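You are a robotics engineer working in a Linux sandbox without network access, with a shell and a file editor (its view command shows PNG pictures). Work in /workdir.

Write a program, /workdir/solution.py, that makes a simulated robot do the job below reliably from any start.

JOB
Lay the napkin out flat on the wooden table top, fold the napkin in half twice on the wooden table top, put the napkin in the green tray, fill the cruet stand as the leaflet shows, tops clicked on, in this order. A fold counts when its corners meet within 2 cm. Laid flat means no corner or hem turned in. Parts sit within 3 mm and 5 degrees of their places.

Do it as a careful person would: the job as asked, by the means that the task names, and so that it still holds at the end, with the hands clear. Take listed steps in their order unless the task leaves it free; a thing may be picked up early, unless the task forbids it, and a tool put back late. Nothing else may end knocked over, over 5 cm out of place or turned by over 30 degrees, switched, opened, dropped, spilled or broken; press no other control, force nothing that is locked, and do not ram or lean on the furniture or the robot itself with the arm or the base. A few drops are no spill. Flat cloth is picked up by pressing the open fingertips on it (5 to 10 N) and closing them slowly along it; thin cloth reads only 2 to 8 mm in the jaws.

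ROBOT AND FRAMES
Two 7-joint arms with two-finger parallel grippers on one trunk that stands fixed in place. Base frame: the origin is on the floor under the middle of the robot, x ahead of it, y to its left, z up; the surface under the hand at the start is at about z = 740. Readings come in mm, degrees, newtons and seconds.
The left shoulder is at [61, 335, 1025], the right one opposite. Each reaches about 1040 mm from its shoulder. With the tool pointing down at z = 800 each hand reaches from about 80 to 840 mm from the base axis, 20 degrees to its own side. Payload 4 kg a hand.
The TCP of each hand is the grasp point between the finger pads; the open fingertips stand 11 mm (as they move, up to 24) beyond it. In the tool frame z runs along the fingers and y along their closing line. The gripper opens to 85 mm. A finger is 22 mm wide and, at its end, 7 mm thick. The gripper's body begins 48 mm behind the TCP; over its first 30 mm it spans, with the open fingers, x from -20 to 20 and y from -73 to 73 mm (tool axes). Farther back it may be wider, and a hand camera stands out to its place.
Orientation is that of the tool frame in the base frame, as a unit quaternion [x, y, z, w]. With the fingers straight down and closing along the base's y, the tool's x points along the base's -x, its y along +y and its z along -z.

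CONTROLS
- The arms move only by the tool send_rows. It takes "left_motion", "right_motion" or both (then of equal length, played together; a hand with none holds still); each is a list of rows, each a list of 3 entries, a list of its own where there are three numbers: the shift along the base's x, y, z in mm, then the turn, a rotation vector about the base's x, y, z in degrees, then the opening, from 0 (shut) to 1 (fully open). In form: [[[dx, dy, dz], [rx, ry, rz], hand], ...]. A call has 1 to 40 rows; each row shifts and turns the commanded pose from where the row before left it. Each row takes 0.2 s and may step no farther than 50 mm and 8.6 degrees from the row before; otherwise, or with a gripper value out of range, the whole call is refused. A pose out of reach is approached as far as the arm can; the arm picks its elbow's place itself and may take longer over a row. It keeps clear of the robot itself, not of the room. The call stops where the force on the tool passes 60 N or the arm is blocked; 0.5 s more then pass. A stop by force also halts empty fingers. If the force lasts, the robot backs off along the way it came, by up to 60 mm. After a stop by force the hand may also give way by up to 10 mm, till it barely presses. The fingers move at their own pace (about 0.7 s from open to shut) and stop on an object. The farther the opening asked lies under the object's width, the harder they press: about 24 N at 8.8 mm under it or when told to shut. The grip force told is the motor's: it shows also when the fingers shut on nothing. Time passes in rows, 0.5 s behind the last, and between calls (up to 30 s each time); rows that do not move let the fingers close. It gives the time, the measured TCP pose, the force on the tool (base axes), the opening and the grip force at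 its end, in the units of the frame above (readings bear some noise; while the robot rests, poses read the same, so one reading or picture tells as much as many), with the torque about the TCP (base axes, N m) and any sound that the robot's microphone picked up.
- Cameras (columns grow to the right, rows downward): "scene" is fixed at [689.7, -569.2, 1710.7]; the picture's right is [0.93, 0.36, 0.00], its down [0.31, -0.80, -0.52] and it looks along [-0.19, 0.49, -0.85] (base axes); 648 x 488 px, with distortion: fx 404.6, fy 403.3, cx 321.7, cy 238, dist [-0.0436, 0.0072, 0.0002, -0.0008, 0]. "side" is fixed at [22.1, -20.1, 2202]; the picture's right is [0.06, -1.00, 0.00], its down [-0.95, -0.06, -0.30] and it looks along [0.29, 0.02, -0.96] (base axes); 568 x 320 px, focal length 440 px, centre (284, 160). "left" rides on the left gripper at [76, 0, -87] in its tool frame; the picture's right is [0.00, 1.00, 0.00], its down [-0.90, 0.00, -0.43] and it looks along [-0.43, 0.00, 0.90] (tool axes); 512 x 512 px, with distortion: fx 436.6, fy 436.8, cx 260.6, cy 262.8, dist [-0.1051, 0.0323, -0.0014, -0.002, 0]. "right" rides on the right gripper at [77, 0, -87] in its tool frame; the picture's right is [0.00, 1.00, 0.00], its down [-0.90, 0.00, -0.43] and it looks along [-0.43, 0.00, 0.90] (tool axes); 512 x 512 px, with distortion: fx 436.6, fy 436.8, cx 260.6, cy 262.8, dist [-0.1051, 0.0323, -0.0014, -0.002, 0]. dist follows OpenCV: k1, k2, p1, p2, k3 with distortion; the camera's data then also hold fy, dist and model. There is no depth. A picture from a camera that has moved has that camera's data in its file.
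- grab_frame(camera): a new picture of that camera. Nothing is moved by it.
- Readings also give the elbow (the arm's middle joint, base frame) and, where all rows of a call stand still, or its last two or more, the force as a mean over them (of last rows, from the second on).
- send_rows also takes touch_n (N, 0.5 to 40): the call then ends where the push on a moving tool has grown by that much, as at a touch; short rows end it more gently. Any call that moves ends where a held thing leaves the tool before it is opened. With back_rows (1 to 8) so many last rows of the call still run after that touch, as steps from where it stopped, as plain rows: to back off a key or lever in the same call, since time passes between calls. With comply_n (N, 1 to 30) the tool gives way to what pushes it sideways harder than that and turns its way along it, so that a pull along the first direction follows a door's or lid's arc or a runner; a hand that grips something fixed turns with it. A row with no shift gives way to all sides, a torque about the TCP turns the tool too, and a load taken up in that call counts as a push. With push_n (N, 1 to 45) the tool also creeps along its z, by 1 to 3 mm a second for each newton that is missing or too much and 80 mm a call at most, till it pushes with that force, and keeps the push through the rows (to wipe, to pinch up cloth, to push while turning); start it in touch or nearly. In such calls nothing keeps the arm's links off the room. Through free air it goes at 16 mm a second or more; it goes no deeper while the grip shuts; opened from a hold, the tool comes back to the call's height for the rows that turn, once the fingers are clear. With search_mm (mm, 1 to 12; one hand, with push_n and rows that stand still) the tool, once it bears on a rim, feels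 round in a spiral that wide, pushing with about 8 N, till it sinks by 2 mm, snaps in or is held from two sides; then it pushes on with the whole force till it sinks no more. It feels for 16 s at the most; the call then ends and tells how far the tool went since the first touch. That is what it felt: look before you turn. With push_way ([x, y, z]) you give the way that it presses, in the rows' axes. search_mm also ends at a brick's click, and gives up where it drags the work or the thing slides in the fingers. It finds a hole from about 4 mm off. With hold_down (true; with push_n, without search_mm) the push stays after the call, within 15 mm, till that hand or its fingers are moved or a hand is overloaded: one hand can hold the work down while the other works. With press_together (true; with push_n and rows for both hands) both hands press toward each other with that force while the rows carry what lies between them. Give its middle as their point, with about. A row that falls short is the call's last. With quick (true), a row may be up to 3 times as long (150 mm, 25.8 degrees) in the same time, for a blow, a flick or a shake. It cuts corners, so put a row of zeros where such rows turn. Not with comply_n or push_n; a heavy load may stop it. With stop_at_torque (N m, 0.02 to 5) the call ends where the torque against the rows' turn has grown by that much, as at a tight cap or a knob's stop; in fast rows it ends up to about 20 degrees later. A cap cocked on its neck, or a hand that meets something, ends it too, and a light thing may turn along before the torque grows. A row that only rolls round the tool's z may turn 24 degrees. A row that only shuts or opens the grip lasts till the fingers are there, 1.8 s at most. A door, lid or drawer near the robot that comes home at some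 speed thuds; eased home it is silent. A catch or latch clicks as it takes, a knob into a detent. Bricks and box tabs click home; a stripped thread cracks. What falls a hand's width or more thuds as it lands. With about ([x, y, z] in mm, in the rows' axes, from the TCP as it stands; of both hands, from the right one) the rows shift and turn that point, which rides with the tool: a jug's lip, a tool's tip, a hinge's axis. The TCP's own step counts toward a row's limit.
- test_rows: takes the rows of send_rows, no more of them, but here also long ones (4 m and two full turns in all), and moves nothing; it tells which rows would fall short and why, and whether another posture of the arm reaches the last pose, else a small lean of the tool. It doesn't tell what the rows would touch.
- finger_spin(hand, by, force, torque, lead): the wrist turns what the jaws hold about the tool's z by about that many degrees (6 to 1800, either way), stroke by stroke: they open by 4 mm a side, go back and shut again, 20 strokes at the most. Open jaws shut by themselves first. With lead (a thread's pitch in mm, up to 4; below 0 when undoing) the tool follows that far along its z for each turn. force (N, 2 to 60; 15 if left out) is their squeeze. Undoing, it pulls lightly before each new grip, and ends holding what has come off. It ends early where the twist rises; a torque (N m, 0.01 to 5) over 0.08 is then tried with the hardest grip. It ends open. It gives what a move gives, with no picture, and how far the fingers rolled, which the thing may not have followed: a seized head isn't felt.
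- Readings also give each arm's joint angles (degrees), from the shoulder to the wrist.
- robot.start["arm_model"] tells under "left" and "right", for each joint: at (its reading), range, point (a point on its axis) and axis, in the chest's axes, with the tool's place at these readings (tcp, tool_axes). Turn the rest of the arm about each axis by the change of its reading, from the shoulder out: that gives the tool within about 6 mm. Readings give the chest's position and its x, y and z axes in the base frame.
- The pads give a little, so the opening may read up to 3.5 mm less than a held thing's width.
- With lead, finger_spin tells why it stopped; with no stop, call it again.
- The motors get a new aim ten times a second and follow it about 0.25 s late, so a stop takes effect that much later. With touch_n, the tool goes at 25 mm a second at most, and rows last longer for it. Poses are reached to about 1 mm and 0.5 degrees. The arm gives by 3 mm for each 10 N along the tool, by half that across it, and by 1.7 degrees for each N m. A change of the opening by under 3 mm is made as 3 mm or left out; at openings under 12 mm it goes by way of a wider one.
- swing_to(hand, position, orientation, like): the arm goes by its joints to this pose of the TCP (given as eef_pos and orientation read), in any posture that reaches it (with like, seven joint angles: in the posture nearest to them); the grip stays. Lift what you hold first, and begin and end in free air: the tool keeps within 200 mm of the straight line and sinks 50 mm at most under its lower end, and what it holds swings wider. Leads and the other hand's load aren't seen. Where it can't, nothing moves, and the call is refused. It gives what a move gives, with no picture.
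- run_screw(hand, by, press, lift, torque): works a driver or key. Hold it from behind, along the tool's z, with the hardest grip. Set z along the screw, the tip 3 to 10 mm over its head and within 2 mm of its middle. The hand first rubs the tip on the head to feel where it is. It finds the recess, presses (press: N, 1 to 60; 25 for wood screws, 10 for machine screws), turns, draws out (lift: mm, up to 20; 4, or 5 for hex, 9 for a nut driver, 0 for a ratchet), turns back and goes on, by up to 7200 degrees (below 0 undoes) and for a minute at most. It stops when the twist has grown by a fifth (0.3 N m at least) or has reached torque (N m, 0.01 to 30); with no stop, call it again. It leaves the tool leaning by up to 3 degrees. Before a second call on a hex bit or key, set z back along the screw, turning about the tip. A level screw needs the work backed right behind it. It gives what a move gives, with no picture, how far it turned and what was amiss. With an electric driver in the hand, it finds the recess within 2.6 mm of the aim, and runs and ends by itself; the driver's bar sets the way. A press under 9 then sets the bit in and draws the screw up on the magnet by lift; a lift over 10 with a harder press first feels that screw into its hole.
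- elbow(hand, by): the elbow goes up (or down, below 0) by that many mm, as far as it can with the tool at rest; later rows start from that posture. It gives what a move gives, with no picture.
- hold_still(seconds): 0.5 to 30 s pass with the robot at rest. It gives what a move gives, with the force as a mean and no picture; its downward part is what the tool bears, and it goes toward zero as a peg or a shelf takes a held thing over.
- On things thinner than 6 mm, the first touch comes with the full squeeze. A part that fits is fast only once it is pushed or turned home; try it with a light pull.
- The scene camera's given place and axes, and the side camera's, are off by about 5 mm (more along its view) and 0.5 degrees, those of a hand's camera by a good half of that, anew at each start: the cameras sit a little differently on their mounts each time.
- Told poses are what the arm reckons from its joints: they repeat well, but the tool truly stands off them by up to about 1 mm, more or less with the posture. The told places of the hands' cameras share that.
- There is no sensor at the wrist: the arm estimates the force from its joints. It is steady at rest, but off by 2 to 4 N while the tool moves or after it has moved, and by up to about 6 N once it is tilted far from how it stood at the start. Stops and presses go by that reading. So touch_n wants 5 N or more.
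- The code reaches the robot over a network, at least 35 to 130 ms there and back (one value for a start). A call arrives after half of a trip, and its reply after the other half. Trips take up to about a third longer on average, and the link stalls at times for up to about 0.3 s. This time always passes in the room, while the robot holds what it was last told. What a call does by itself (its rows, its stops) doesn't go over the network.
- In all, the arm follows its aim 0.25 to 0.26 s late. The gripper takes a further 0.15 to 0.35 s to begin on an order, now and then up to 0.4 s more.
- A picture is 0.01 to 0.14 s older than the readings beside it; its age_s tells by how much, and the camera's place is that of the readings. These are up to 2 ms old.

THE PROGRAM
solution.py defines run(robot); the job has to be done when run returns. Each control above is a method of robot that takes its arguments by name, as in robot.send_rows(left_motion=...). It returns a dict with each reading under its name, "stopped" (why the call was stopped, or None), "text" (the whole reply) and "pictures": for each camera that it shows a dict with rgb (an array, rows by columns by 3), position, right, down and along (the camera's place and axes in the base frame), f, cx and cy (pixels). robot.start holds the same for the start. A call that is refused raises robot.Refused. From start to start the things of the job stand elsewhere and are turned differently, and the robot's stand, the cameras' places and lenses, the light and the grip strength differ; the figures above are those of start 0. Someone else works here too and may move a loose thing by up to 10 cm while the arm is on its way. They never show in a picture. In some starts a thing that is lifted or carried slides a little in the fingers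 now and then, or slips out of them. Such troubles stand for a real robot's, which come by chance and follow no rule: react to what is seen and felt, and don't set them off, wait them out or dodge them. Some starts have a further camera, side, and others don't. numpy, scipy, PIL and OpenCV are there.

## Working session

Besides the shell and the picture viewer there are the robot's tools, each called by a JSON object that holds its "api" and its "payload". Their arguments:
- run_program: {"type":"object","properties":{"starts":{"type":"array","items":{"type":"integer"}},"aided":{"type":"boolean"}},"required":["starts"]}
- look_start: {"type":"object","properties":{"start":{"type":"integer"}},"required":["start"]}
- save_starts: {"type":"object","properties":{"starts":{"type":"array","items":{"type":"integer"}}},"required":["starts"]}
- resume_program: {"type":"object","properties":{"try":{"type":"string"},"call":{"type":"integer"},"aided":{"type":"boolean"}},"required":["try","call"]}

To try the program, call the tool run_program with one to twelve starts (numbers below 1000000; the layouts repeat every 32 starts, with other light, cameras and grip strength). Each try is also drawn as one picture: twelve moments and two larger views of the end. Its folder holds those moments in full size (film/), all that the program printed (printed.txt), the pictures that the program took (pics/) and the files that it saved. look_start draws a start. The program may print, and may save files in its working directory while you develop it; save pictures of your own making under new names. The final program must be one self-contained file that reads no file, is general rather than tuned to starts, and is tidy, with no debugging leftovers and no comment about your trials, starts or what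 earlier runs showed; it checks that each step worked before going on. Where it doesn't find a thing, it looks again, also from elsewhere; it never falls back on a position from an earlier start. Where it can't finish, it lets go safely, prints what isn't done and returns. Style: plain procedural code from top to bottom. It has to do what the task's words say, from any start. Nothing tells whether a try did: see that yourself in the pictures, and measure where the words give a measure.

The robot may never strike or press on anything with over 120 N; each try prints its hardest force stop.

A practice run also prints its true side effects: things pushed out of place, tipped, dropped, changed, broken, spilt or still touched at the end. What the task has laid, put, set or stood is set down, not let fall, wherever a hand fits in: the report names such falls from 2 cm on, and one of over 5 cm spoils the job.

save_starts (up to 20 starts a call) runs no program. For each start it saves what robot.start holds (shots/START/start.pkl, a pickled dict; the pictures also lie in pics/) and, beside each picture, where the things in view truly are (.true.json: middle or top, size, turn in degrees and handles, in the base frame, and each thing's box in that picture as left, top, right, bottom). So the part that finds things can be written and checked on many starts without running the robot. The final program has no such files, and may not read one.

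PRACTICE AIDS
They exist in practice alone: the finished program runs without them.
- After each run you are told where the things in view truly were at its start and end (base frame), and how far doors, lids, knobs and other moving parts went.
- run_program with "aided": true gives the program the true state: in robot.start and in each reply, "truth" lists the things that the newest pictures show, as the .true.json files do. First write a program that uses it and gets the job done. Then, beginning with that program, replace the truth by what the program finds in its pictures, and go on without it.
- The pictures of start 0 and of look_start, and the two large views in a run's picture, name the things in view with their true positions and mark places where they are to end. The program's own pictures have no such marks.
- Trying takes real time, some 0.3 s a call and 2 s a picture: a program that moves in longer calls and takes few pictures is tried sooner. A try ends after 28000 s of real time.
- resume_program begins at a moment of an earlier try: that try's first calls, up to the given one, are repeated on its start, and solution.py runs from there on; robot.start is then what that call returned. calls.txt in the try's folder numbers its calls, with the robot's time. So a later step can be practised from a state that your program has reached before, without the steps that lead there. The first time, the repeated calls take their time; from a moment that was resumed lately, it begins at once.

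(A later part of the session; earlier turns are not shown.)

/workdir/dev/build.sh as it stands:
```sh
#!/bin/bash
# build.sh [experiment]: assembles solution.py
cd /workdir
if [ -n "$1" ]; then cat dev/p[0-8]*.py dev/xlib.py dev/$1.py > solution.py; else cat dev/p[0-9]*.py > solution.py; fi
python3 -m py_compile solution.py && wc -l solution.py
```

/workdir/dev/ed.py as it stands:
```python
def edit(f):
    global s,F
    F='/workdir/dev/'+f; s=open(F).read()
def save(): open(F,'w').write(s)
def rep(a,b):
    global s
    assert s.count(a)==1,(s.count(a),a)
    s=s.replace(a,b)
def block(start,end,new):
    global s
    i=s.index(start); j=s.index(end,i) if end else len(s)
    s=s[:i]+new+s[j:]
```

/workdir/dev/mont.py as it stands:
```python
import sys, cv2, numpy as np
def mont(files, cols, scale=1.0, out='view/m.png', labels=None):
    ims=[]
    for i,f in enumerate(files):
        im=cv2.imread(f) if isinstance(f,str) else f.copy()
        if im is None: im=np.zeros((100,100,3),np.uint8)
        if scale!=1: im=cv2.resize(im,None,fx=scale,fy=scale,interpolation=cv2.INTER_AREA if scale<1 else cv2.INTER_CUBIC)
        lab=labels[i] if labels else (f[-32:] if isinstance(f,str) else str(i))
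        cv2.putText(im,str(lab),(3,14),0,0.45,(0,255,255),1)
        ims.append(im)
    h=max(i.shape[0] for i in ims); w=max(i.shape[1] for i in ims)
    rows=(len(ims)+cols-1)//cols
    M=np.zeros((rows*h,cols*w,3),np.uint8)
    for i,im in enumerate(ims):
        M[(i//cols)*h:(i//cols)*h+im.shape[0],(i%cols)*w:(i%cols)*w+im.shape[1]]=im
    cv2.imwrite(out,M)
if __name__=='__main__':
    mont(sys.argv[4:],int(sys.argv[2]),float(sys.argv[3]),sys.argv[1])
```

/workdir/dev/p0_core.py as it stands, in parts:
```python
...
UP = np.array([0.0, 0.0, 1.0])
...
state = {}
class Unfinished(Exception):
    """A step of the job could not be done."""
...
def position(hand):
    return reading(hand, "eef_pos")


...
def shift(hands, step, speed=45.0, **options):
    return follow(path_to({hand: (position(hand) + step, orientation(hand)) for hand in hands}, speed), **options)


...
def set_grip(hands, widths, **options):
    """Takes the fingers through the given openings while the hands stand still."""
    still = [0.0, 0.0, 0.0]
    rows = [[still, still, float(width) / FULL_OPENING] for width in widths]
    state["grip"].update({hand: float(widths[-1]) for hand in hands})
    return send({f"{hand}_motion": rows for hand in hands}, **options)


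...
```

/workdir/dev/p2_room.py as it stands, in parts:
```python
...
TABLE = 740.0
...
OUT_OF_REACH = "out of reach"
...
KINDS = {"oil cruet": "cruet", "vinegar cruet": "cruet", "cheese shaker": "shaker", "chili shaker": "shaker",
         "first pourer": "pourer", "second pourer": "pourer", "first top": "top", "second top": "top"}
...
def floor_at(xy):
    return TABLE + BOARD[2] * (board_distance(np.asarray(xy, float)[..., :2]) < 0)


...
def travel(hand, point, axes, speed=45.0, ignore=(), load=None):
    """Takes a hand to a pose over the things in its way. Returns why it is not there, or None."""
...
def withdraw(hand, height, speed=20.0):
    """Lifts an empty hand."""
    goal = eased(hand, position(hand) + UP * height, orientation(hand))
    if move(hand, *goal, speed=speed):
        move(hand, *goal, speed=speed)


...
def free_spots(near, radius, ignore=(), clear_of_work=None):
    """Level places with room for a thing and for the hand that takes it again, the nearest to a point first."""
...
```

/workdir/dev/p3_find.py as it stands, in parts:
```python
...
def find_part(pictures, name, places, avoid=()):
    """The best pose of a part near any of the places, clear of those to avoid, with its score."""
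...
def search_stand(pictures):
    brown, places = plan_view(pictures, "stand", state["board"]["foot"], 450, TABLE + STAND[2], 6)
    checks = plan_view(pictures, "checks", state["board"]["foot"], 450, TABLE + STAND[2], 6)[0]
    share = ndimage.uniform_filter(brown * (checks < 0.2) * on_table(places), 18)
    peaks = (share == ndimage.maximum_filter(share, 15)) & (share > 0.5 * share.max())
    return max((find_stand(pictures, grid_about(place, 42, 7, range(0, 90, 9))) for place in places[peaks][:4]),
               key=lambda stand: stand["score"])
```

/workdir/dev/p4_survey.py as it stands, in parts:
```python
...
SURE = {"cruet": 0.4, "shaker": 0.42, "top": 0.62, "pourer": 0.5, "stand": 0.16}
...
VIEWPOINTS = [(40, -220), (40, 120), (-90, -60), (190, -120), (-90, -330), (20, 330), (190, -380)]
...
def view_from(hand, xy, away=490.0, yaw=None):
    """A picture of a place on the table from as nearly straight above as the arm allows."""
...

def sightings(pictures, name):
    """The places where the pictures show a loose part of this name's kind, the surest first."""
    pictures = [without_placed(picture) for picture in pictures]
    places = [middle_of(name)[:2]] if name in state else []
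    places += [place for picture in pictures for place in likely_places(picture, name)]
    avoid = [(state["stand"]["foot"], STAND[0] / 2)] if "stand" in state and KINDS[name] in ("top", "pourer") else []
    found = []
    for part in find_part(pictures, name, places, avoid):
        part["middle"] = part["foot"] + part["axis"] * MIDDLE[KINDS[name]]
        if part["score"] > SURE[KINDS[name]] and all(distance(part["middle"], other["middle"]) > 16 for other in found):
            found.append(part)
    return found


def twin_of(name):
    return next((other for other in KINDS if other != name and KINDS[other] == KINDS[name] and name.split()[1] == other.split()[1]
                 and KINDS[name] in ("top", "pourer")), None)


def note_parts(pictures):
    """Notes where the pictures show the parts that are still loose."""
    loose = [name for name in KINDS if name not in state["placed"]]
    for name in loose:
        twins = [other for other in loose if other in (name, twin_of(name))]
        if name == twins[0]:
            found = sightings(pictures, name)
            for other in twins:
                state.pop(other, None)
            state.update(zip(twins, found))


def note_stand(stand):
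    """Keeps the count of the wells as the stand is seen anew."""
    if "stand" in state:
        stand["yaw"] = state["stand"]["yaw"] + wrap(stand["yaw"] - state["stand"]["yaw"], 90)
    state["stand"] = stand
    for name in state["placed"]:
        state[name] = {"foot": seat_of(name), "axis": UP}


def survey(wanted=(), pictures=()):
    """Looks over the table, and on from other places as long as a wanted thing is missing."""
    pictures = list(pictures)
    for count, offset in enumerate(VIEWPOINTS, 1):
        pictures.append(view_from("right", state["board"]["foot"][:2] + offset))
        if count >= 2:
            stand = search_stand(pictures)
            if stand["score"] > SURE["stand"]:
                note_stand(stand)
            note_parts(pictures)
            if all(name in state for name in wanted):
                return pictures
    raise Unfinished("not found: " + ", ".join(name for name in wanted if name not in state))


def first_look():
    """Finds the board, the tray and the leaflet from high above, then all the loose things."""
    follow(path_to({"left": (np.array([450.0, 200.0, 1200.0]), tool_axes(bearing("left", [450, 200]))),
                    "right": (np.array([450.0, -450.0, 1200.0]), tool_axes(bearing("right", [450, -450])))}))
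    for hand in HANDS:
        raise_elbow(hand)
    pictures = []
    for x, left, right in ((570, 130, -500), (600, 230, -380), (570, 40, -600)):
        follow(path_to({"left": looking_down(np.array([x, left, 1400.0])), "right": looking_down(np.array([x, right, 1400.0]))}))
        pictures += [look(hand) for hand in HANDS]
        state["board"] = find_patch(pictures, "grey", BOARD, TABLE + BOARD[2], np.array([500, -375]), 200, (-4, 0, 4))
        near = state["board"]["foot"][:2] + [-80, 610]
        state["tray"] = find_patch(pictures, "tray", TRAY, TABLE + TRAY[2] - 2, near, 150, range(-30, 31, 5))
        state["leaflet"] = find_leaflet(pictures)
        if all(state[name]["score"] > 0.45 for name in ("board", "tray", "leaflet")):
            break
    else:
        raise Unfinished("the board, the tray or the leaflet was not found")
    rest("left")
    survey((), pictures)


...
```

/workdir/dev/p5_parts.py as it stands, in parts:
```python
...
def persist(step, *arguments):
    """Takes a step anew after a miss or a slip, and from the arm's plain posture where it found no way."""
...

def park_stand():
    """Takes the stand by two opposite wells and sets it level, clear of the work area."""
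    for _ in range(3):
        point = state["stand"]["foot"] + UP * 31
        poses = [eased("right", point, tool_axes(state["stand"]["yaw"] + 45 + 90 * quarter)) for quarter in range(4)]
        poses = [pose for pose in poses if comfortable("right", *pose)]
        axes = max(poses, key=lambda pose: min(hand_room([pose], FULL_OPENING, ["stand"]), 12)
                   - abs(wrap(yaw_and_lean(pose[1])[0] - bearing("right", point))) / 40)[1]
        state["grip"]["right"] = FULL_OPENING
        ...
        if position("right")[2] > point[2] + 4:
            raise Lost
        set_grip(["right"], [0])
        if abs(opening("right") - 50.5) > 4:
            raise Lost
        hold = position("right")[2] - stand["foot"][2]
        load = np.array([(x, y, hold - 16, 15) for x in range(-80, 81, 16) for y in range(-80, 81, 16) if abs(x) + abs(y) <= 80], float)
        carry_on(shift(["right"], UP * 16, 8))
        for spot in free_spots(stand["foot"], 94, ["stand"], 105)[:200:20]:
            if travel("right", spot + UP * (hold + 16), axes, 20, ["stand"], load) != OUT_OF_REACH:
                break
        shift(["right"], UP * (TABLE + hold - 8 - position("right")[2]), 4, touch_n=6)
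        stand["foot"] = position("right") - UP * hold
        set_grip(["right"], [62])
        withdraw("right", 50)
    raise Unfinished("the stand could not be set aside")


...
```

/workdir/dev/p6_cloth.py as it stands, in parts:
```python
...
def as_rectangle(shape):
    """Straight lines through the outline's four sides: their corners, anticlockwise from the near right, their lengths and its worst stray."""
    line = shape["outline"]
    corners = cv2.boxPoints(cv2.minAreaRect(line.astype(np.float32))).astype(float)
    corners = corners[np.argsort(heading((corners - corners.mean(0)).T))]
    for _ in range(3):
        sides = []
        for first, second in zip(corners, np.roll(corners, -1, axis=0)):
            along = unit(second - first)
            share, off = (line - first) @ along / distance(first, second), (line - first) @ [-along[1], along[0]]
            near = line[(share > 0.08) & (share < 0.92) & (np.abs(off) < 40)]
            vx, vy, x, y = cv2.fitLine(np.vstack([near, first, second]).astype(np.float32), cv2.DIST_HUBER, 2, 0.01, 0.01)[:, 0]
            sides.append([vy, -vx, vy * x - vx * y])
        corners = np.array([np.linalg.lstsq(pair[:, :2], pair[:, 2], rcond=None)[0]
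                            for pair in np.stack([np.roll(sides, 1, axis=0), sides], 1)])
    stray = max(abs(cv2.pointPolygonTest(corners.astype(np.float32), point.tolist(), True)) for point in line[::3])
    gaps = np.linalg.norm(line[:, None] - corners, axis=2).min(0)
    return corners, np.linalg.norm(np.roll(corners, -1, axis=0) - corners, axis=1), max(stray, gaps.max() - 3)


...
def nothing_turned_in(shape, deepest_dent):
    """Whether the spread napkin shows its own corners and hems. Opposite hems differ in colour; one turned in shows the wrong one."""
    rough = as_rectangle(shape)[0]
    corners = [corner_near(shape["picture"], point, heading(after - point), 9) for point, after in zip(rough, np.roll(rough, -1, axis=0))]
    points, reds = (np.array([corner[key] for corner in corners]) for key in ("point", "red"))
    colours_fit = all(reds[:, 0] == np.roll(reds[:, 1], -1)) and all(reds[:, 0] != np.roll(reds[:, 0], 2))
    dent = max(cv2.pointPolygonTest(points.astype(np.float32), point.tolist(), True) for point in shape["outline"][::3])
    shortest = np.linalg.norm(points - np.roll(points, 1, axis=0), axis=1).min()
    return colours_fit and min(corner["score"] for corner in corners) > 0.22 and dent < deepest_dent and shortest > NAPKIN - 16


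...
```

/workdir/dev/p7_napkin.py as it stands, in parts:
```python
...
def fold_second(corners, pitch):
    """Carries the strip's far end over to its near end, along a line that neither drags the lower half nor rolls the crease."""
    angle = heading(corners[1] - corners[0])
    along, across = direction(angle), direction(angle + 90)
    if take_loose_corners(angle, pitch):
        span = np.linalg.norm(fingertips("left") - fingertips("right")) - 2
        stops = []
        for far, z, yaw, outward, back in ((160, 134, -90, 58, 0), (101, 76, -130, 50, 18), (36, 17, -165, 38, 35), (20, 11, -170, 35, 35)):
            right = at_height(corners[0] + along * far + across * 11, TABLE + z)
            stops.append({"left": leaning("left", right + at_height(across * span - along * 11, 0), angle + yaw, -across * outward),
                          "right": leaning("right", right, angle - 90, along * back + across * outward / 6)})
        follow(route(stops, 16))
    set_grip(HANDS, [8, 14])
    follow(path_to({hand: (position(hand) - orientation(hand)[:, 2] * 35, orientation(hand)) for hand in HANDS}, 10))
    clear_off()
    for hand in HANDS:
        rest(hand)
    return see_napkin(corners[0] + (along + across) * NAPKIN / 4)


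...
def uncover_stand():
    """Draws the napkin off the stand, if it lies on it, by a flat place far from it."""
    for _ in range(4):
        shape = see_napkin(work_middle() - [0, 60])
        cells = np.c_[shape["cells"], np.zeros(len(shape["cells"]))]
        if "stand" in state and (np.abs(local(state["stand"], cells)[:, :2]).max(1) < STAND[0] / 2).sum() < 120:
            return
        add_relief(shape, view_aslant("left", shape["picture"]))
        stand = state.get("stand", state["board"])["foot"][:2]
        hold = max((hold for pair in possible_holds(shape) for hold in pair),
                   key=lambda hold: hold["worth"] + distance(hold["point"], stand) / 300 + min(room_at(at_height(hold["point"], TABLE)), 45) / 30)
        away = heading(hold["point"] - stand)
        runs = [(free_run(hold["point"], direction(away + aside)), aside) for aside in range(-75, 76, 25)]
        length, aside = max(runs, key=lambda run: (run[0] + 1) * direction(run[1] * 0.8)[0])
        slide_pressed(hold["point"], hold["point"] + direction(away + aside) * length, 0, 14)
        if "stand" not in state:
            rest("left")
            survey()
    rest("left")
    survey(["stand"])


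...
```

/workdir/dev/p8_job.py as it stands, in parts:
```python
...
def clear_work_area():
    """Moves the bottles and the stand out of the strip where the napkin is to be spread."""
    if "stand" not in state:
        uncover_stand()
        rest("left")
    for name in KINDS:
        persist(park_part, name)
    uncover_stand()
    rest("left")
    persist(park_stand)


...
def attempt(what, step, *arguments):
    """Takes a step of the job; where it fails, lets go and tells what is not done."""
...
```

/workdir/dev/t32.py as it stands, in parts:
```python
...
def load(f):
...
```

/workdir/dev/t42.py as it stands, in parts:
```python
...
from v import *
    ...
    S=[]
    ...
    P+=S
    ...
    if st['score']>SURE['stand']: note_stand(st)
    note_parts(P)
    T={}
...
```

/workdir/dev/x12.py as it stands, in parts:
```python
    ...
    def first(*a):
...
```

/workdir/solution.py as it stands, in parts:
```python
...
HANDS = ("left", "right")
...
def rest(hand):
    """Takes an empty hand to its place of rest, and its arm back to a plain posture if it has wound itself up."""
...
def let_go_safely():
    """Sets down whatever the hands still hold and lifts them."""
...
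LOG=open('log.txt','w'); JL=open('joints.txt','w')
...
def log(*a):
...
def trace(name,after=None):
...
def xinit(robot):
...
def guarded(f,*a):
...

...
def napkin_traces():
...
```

```bash
cd /workdir; cat > /tmp/e.py <<'EOF'
exec(open('/workdir/dev/ed.py').read())
EOF
cat dev/ed.py; grep -n -B3 fold_first runs/083_start578/log.txt | cut -c1-220; python3 - <<'EOF'
import pickle,numpy as np
O=pickle.load(open('/tmp/t44.pkl','rb'))
runs=sorted({o[0] for o in O})
for r in runs:
    for n,k in (("oil cruet",1),("vinegar cruet",1),("cheese shaker",1),("chili shaker",1),("first pourer",2)):
        t=[o for o in O if o[0]==r and o[1]==n]
        if sum(o[4]<12 for o in t)<k: print(r,int(r.split('start')[1])%32,n,[(round(o[2],2),round(o[4]),o[5].round().tolist()) for o in t][:3])
print([(o[0],o[1],round(o[2],2),round(o[4]),o[5].round().tolist()) for o in O if o[4]>=12 and o[2]>0.42 and 'shaker' in o[1]])
EOF
```

```text
def edit(f):
    global s,F
    F='/workdir/dev/'+f; s=open(F).read()
def save(): open(F,'w').write(s)
def rep(a,b):
    global s
    assert s.count(a)==1,(s.count(a),a)
    s=s.replace(a,b)
def block(start,end,new):
    global s
    i=s.index(start); j=s.index(end,i) if end else len(s)
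    s=s[:i]+new+s[j:]
76-    c170 t279 l[600.7  61.1 764.8] F[ 0. -2.  4.] o0.0 r[ 624.6 -246.2  766.4] F[1. 1. 7.] o0.0 {'push_n': 5}   
77-    elbow [ 49.  60.  50.  70. -45.  69. -93.] -> [  35.   53.   18.   69.  -17.   60. -110.]
78-  SEE n020.png 0.98  st11 sides [312. 311. 313. 308.] z [1. 1. 2. 1.] top 750.0 mid [ 468. -104.]
79:fold_first {} c180 t290
063_start199 7 cheese shaker [(0.38, 146, [729.0, -271.0, 776.0])]
063_start210 18 first pourer [(0.6, 13, [319.0, -606.0, 751.0]), (0.57, 1, [394.0, -603.0, 753.0]), (0.37, 281, [494.0, -342.0, 761.0])]
063_start219 27 cheese shaker [(0.32, 125, [548.0, -223.0, 776.0])]
071_start487 7 cheese shaker [(0.39, 132, [719.0, -282.0, 776.0])]
071_start507 27 cheese shaker [(0.33, 125, [544.0, -222.0, 776.0]), (0.19, 83, [537.0, -263.0, 764.0])]
081_start513 1 first pourer [(0.48, 6, [343.0, -527.0, 750.0]), (0.42, 279, [513.0, -263.0, 760.0]), (0.35, 277, [429.0, -226.0, 761.0])]
081_start523 11 vinegar cruet []
081_start533 21 vinegar cruet []
082_start551 7 cheese shaker [(0.32, 127, [714.0, -284.0, 776.0]), (0.32, 151, [721.0, -260.0, 764.0])]
082_start565 21 vinegar cruet []
082_start570 26 oil cruet [(0.56, 23, [565.0, -203.0, 763.0]), (0.27, 458, [257.0, 162.0, 764.0]), (0.2, 475, [232.0, 162.0, 764.0])]
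083_start577 1 first pourer [(0.5, 5, [344.0, -529.0, 751.0]), (0.44, 191, [449.0, -326.0, 759.0]), (0.42, 280, [515.0, -262.0, 760.0])]
083_start587 11 vinegar cruet []
[('063_start194', 'cheese shaker', 0.47, 101, [489.0, -264.0, 776.0]), ('063_start194', 'cheese shaker', 0.45, 105, [471.0, -260.0, 776.0]), ('071_start482', 'cheese shaker', 0.44, 102, [478.0, -263.0, 776.0]), ('081_start523', 'cheese shaker', 0.43, 81, [606.0, -179.0, 773.0])]
```

```bash
cd /workdir; python3 dev/mont.py view/a.png 3 0.95 runs/071_start487/x002*.png runs/071_start487/x004*.png runs/083_start578/n020.png runs/071_start507/x002*.png runs/071_start507/x004*.png runs/083_start578/h020.png; python3 - <<'EOF'
import json,glob
for r in ('071_start487','071_start507'):
    for f in sorted(glob.glob(f'/workdir/runs/{r}/x00[1-4]*.json')):
        print(r,f[-20:],[(t['centre'],t['tilt']) for t in json.load(open(f))['truth'] if t['name']=='cheese shaker'])
print([t for t in json.load(open(glob.glob('/workdir/runs/083_start578/x020*.json')[0]))['truth'] if t['name']=='napkin'])
EOF
```

```text
071_start487 x001_first_look.json [([652.0, -395.0, 784.0], 0)]
071_start487 x002_first_look.json [([652.0, -395.0, 784.0], 0)]
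071_start487 487/x003_survey.json [([652.0, -395.0, 784.0], 0)]
071_start487 487/x004_survey.json [([652.0, -395.0, 784.0], 0)]
071_start507 x001_first_look.json [([512.0, -343.0, 784.0], 0)]
071_start507 x002_first_look.json [([512.0, -343.0, 784.0], 0)]
071_start507 507/x003_survey.json [([512.0, -343.0, 784.0], 0)]
071_start507 507/x004_survey.json [([512.0, -343.0, 784.0], 0)]
[{'name': 'napkin', 'centre': [471.0, -105.0, 741.0], 'corners': [[303.0, 39.0, 741.0], [330.0, -255.0, 741.0], [637.0, -248.0, 742.0], [615.0, 63.0, 741.0]], 'top_z': 750.0, 'own_corners': [[303.0, 39.0, 741.0], [615.0, 63.0, 741.0], [637.0, -248.0, 742.0], [346.0, -255.0, 741.0]], 'lies_open': 0.98}]
```

View /workdir/view/a.png

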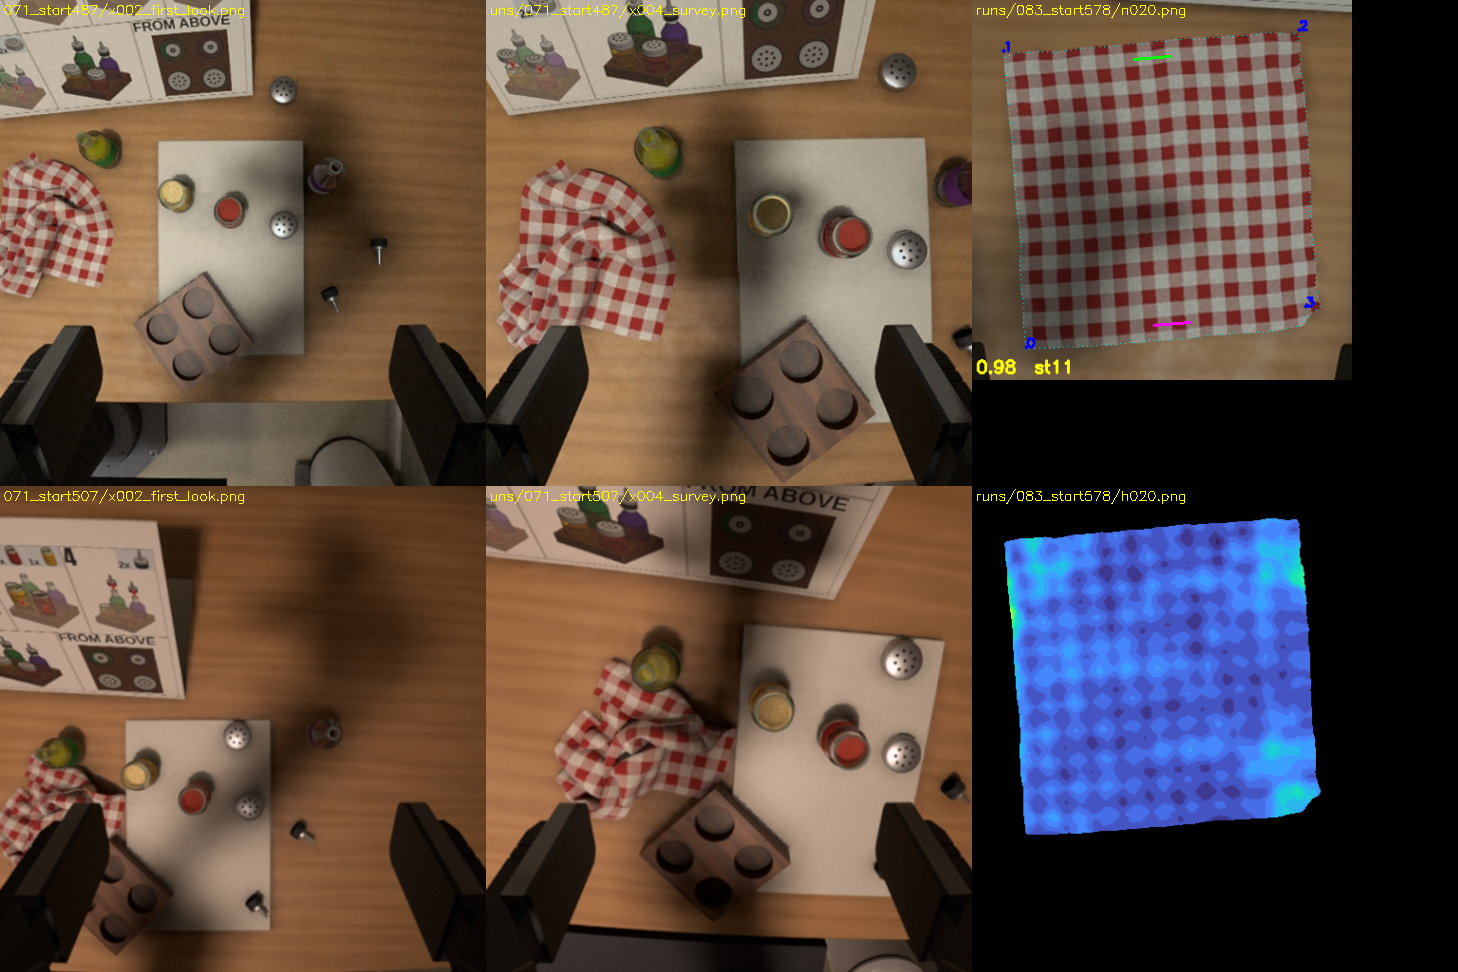

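```bash
cd /workdir; for r in runs/08[0-3]_*; do grep -h -B1 '^fold_first' $r/log.txt | grep SEE | sed "s|^|${r#runs/} |" | cut -c1-120; done
```

```text
081_start515   SEE n020.png 0.98  st4 sides [312. 313. 308. 313.] z [1. 1. 1. 1.] top 746.0 mid [442. -82.]
081_start523   SEE n045.png 0.98  st4 sides [309. 310. 310. 314.] z [ 1.  1.  1. 13.] top 753.0 mid [401.  41.]
083_start577   SEE n019.png 0.99  st4 sides [314. 305. 310. 314.] z [2. 6. 1. 1.] top 750.0 mid [384. -38.]
083_start578   SEE n020.png 0.98  st11 sides [312. 311. 313. 308.] z [1. 1. 2. 1.] top 750.0 mid [ 468. -104.]
083_start582   SEE n018.png 0.98  st4 sides [316. 310. 308. 311.] z [1. 1. 1. 2.] top 747.0 mid [469. -79.]
083_start584   SEE n019.png 0.99  st6 sides [311. 307. 312. 312.] z [1. 1. 1. 1.] top 745.0 mid [519. -36.]
083_start585   SEE n018.png 0.99  st4 sides [317. 305. 311. 311.] z [1. 1. 1. 1.] top 747.0 mid [432. -16.]
083_start587   SEE n016.png 0.98  st8 sides [311. 317. 304. 310.] z [8. 1. 1. 4.] top 748.0 mid [487.  18.]
083_start588   SEE n022.png 0.97  st5 sides [308. 313. 306. 310.] z [1. 1. 1. 9.] top 751.0 mid [451.   8.]
083_start589   SEE n024.png 0.98  st3 sides [314. 310. 313. 310.] z [1. 1. 4. 1.] top 746.0 mid [452. -12.]
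083_start593   SEE n018.png 0.99  st3 sides [315. 313. 306. 310.] z [1. 1. 2. 2.] top 749.0 mid [ 452. -122.]
083_start595   SEE n015.png 1.0  st5 sides [315. 313. 312. 310.] z [1. 1. 1. 1.] top 746.0 mid [474.  47.]
083_start598   SEE n020.png 0.98  st6 sides [314. 307. 311. 312.] z [1. 1. 1. 1.] top 750.0 mid [462.  40.]
```

```bash
cd /workdir; mkdir -p dev/old/0705; cp dev/p[0-9]*.py dev/old/0705/; cat > /tmp/e.py <<'EOF'
exec(open('/workdir/dev/ed.py').read())
edit('p4_survey.py')
rep('''def sightings(pictures, name):
    """The places where the pictures show a loose part of this name's kind, the surest first."""''','''def sightings(pictures, name, doubt=0.0, known=()):
    """The places where the pictures show a loose part of this name's kind: the known ones, then the surest first."""''')
rep('''    found = []
    for part in find_part(pictures, name, places, avoid):''','''    found = list(known)
    for part in find_part(pictures, name, places, avoid):''')
rep('''part["score"] > SURE[KINDS[name]] and all''','''part["score"] > SURE[KINDS[name]] - doubt and all''')
block('def note_parts','def note_stand','''def note_parts(pictures, doubt):
    """Notes where the pictures show the parts that are still loose. With some doubt allowed, it only looks for the missing ones."""
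    loose = [name for name in KINDS if name not in state["placed"]]
    for name in loose:
        twins = [other for other in loose if other in (name, twin_of(name))]
        if name == twins[0]:
            found = [state[other] for other in twins if other in state and doubt]
            for views, allowed in ((pictures, doubt), (pictures[-1:], doubt - 0.09)):
                if len(found) < len(twins):
                    found = sightings(views, name, allowed, found)
            for other in twins:
                state.pop(other, None)
            state.update(zip(twins, found))


''')
block('def survey(','def first_look','''def survey(wanted=(), pictures=()):
    """Looks over the table, and on from other places as long as a part or a wanted thing is missing."""
    pictures = list(pictures)
    for count, offset in enumerate(VIEWPOINTS):
        pictures.append(view_from("right", state["board"]["foot"][:2] + offset))
        if count > 0:
            stand = search_stand(pictures)
            if stand["score"] > SURE["stand"]:
                note_stand(stand)
            note_parts(pictures, 0.015 * (count - 1))
            if all(name in state for name in [*wanted, *KINDS]):
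                return
    if any(name not in state for name in wanted):
        raise Unfinished("not found: " + ", ".join(name for name in wanted if name not in state))


''')
save()
edit('p5_parts.py')
block('        for spot in free_spots(stand["foot"], 94','    raise Unfinished("the stand could not','''        level = lower_stand(free_spots(stand["foot"], 94, ["stand"], 105)[:200:20], axes, hold, load)
        if not level:
            lower_stand([stand["foot"]], axes, hold, load)
        stand["foot"] = position("right") - UP * hold
        set_grip(["right"], [62])
        withdraw("right", 50)
        if not level:
            survey()
''')
rep('''def park_stand():''','''def lower_stand(spots, axes, hold, load):
    """Lowers the held stand at the first of the spots that is in reach. False if something there bears it up."""
    for spot in spots:
        if travel("right", spot + UP * (hold + 32), axes, 20, ["stand"], load) != OUT_OF_REACH:
            break
    shift(["right"], UP * (TABLE + hold - 8 - position("right")[2]), 4, touch_n=6)
    return position("right")[2] - hold < floor_at(position("right")) + 10


def park_stand():''')
rep('''    for _ in range(3):
        point = state["stand"]["foot"] + UP * 31''','''    for _ in range(4):
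        point = state["stand"]["foot"] + UP * 31''')
save()
edit('p7_napkin.py')
rep('along * far + across * 11,','along * far + across * 13,')
save()
edit('p6_cloth.py')
rep('''    rough = as_rectangle(shape)[0]
    corners = [corner_near''','''    rough, _, stray = as_rectangle(shape)
    corners = [corner_near''')
rep('and dent < deepest_dent and','and max(dent, stray + 2) < deepest_dent and')
save()
edit('p8_job.py')
rep('''        persist(park_part, name)
''','''        attempt(f"moving the {name} aside", persist, park_part, name)
''')
save()
EOF
python3 /tmp/e.py; grep -n "= survey\|survey(" dev/p*.py; sed -i 's/    note_parts(P)/    note_parts(P,0); note_parts(P,0.06)/' dev/t42.py; python3 dev/t42.py 083_start587 083_start595 083_start577 071_start487 071_start482; cat dev/t40.py | head -40
```

```text
dev/p4_survey.py:134:def survey(wanted=(), pictures=()):
dev/p4_survey.py:169:    survey((), pictures)
dev/p4_survey.py:177:            survey([name])
dev/p4_survey.py:209:            survey()
dev/p5_parts.py:183:            survey([name])
dev/p5_parts.py:267:    survey()
dev/p5_parts.py:316:            survey()
dev/p5_parts.py:387:            survey()
dev/p5_parts.py:394:    survey()
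dev/p7_napkin.py:594:            survey()
dev/p7_napkin.py:596:    survey(["stand"])
083_start587 4 stand 0.49 {'oilc': 0.57, 'ches': 0.54, 'chis': 0.77, 'firp': 0.64, 'secp': 0.6, 'firt': 1.04, 'sect': 0.93} ['vinegar cruet [ 556. -484.  794.] tilt 0 d999']
083_start595 4 stand 0.49 {'oilc': 0.58, 'vinc': 0.58, 'ches': 0.49, 'chis': 0.49, 'firp': 0.61, 'secp': 0.45, 'firt': 0.79, 'sect': 0.74} []
083_start577 4 stand 0.48 {'oilc': 0.52, 'vinc': 0.65, 'ches': 0.58, 'chis': 0.69, 'firp': 0.5, 'secp': 0.44, 'firt': 0.94, 'sect': 0.71} ['pourer [ 355. -493.  753.] tilt 90 d37']
071_start487 4 stand 0.46 {'oilc': 0.72, 'vinc': 0.66, 'ches': 0.39, 'chis': 0.52, 'firp': 0.76, 'secp': 0.73, 'firt': 1.01, 'sect': 0.97} ['cheese shaker [ 652. -395.  784.] tilt 0 d132']
071_start482 4 stand 0.54 {'oilc': 0.58, 'vinc': 0.62, 'ches': 0.47, 'chis': 0.67, 'firp': 0.71, 'secp': 0.64, 'firt': 0.86, 'sect': 0.84} []
import v
from t39 import *
import pickle
G=v.__dict__
class R:
    class Refused(Exception): pass
    def __init__(s):
        s.start=pickle.load(open('/workdir/shots/8/start.pkl','rb')); s.P={h:REST[h].copy() for h in HANDS}; s.A={h:tool_axes(0) for h in HANDS}; s.o={h:85. for h in HANDS}; s.t=0; s.shut=1.6
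    def reply(s):
        r={'stopped':None,'text':'','clock':s.t}
        for h in HANDS:
            r.update({h+'_eef_pos':s.P[h].copy(),h+'_orientation':Rotation.from_matrix(s.A[h]).as_quat(),h+'_opening':max(s.o[h],s.shut),h+'_elbow':[0,0,2000]})
            m=s.start['arm_model'][h]; sense=-np.sign(np.dot(m['axis'][6],m['tool_axes'][2])); r[h+'_joint angles']=[0,10,0,80,0,80]+[sense*wrap(yaw_and_lean(s.A[h])[0]-bearing(h,s.P[h]))]
        return r
    def test_rows(s,**k): return {'text':''}
    def elbow(s,**k): return s.reply()
    def send_rows(s,**k):
        for h in HANDS:
            for d,w,o in k.get(h+'_motion',[]):
                assert np.linalg.norm(d)<=50 and np.linalg.norm(w)<=8.6; s.P[h]=s.P[h]+d; s.A[h]=turn(w)@s.A[h]; s.o[h]=o*85
                if not wrist_in_range(h,s.P[h],s.A[h],8): print('   range',h,s.P[h].round(),arm_shape(h,s.P[h],s.A[h]))
        s.t+=0.2*len(next(iter(k.values())))+0.5
        if V: print(f'{s.t:.1f}',*(f"{h[0]}{(s.P[h]+s.A[h][:,2]*24).round()} y{yaw_and_lean(s.A[h])[0]:.0f} l{yaw_and_lean(s.A[h])[1].round()} o{s.o[h]:.0f}" for h in HANDS),f"gap {gap_between({h:(s.P[h],s.A[h]) for h in HANDS},s.o['right']):.0f}")
        return s.reply()
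def setup():
    r=R(); state.update(robot=r,reply=r.reply(),grip={h:85. for h in HANDS},clicks=0,random=np.random.default_rng(0),placed=[]); return r
V=1
if __name__=='__main__':
  S=shapes('/workdir/runs/081_start520'); s=next(S); s=next(S); r=setup()
  print('smooth',smooth(s)); print('tips',pull_tips(s)); print(s['C'])
  print('spread'); spread(choose_holds(s,0)); print([free_run(np.array([450.,0]),direction(a)) for a in range(0,360,45)])
  r.P['left']=np.array([650,90,770.]); r.A['left']=tool_axes(0); r.P['right']=np.array([450,-100,1000.]); r.A['right']=tool_axes(0); state['reply']=r.reply(); state['grip']['left']=0; r.shut=1.6
  print('flap'); print(take_loose_corners(0,0))
```

```bash
cd /workdir; cat > dev/x5.py <<'EOF'
def run(robot):
    xinit(robot); napkin_traces(); globals().update(print=lambda *a,**k:(LOG.write(' '.join(map(str,a))+'\n'),LOG.flush()))
    f=choose_holds
    def capped(*a):
        if state['reply']['clock']>CAP: raise Unfinished('time cap')
        return f(*a)
    globals()['choose_holds']=capped
    h=fold_first
    def first(*a):
        if state['reply']['clock']>CAP+40: raise Unfinished('time cap')
        return h(*a)
    globals()['fold_first']=first
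    trace('survey',lambda r,*a:log('  known',{k[:3]+k.split()[-1][0]:(*np.round(state[k]['foot'][:2]).astype(int).tolist(),round(float(state[k].get('score',0)),2)) for k in ['stand',*KINDS] if k in state and k not in state['placed']}))
    if guarded(first_look):
        for step in (clear_work_area,do_napkin,fill_stand): guarded(step) or let_go_safely()
        for h_ in HANDS: rest(h_)
CAP=520
EOF
dev/build.sh x5; python3 -m pyflakes solution.py 2>/dev/null | head; python3 -c "import ast;ast.parse(open('solution.py').read())"
```

```text
2352 solution.py
```

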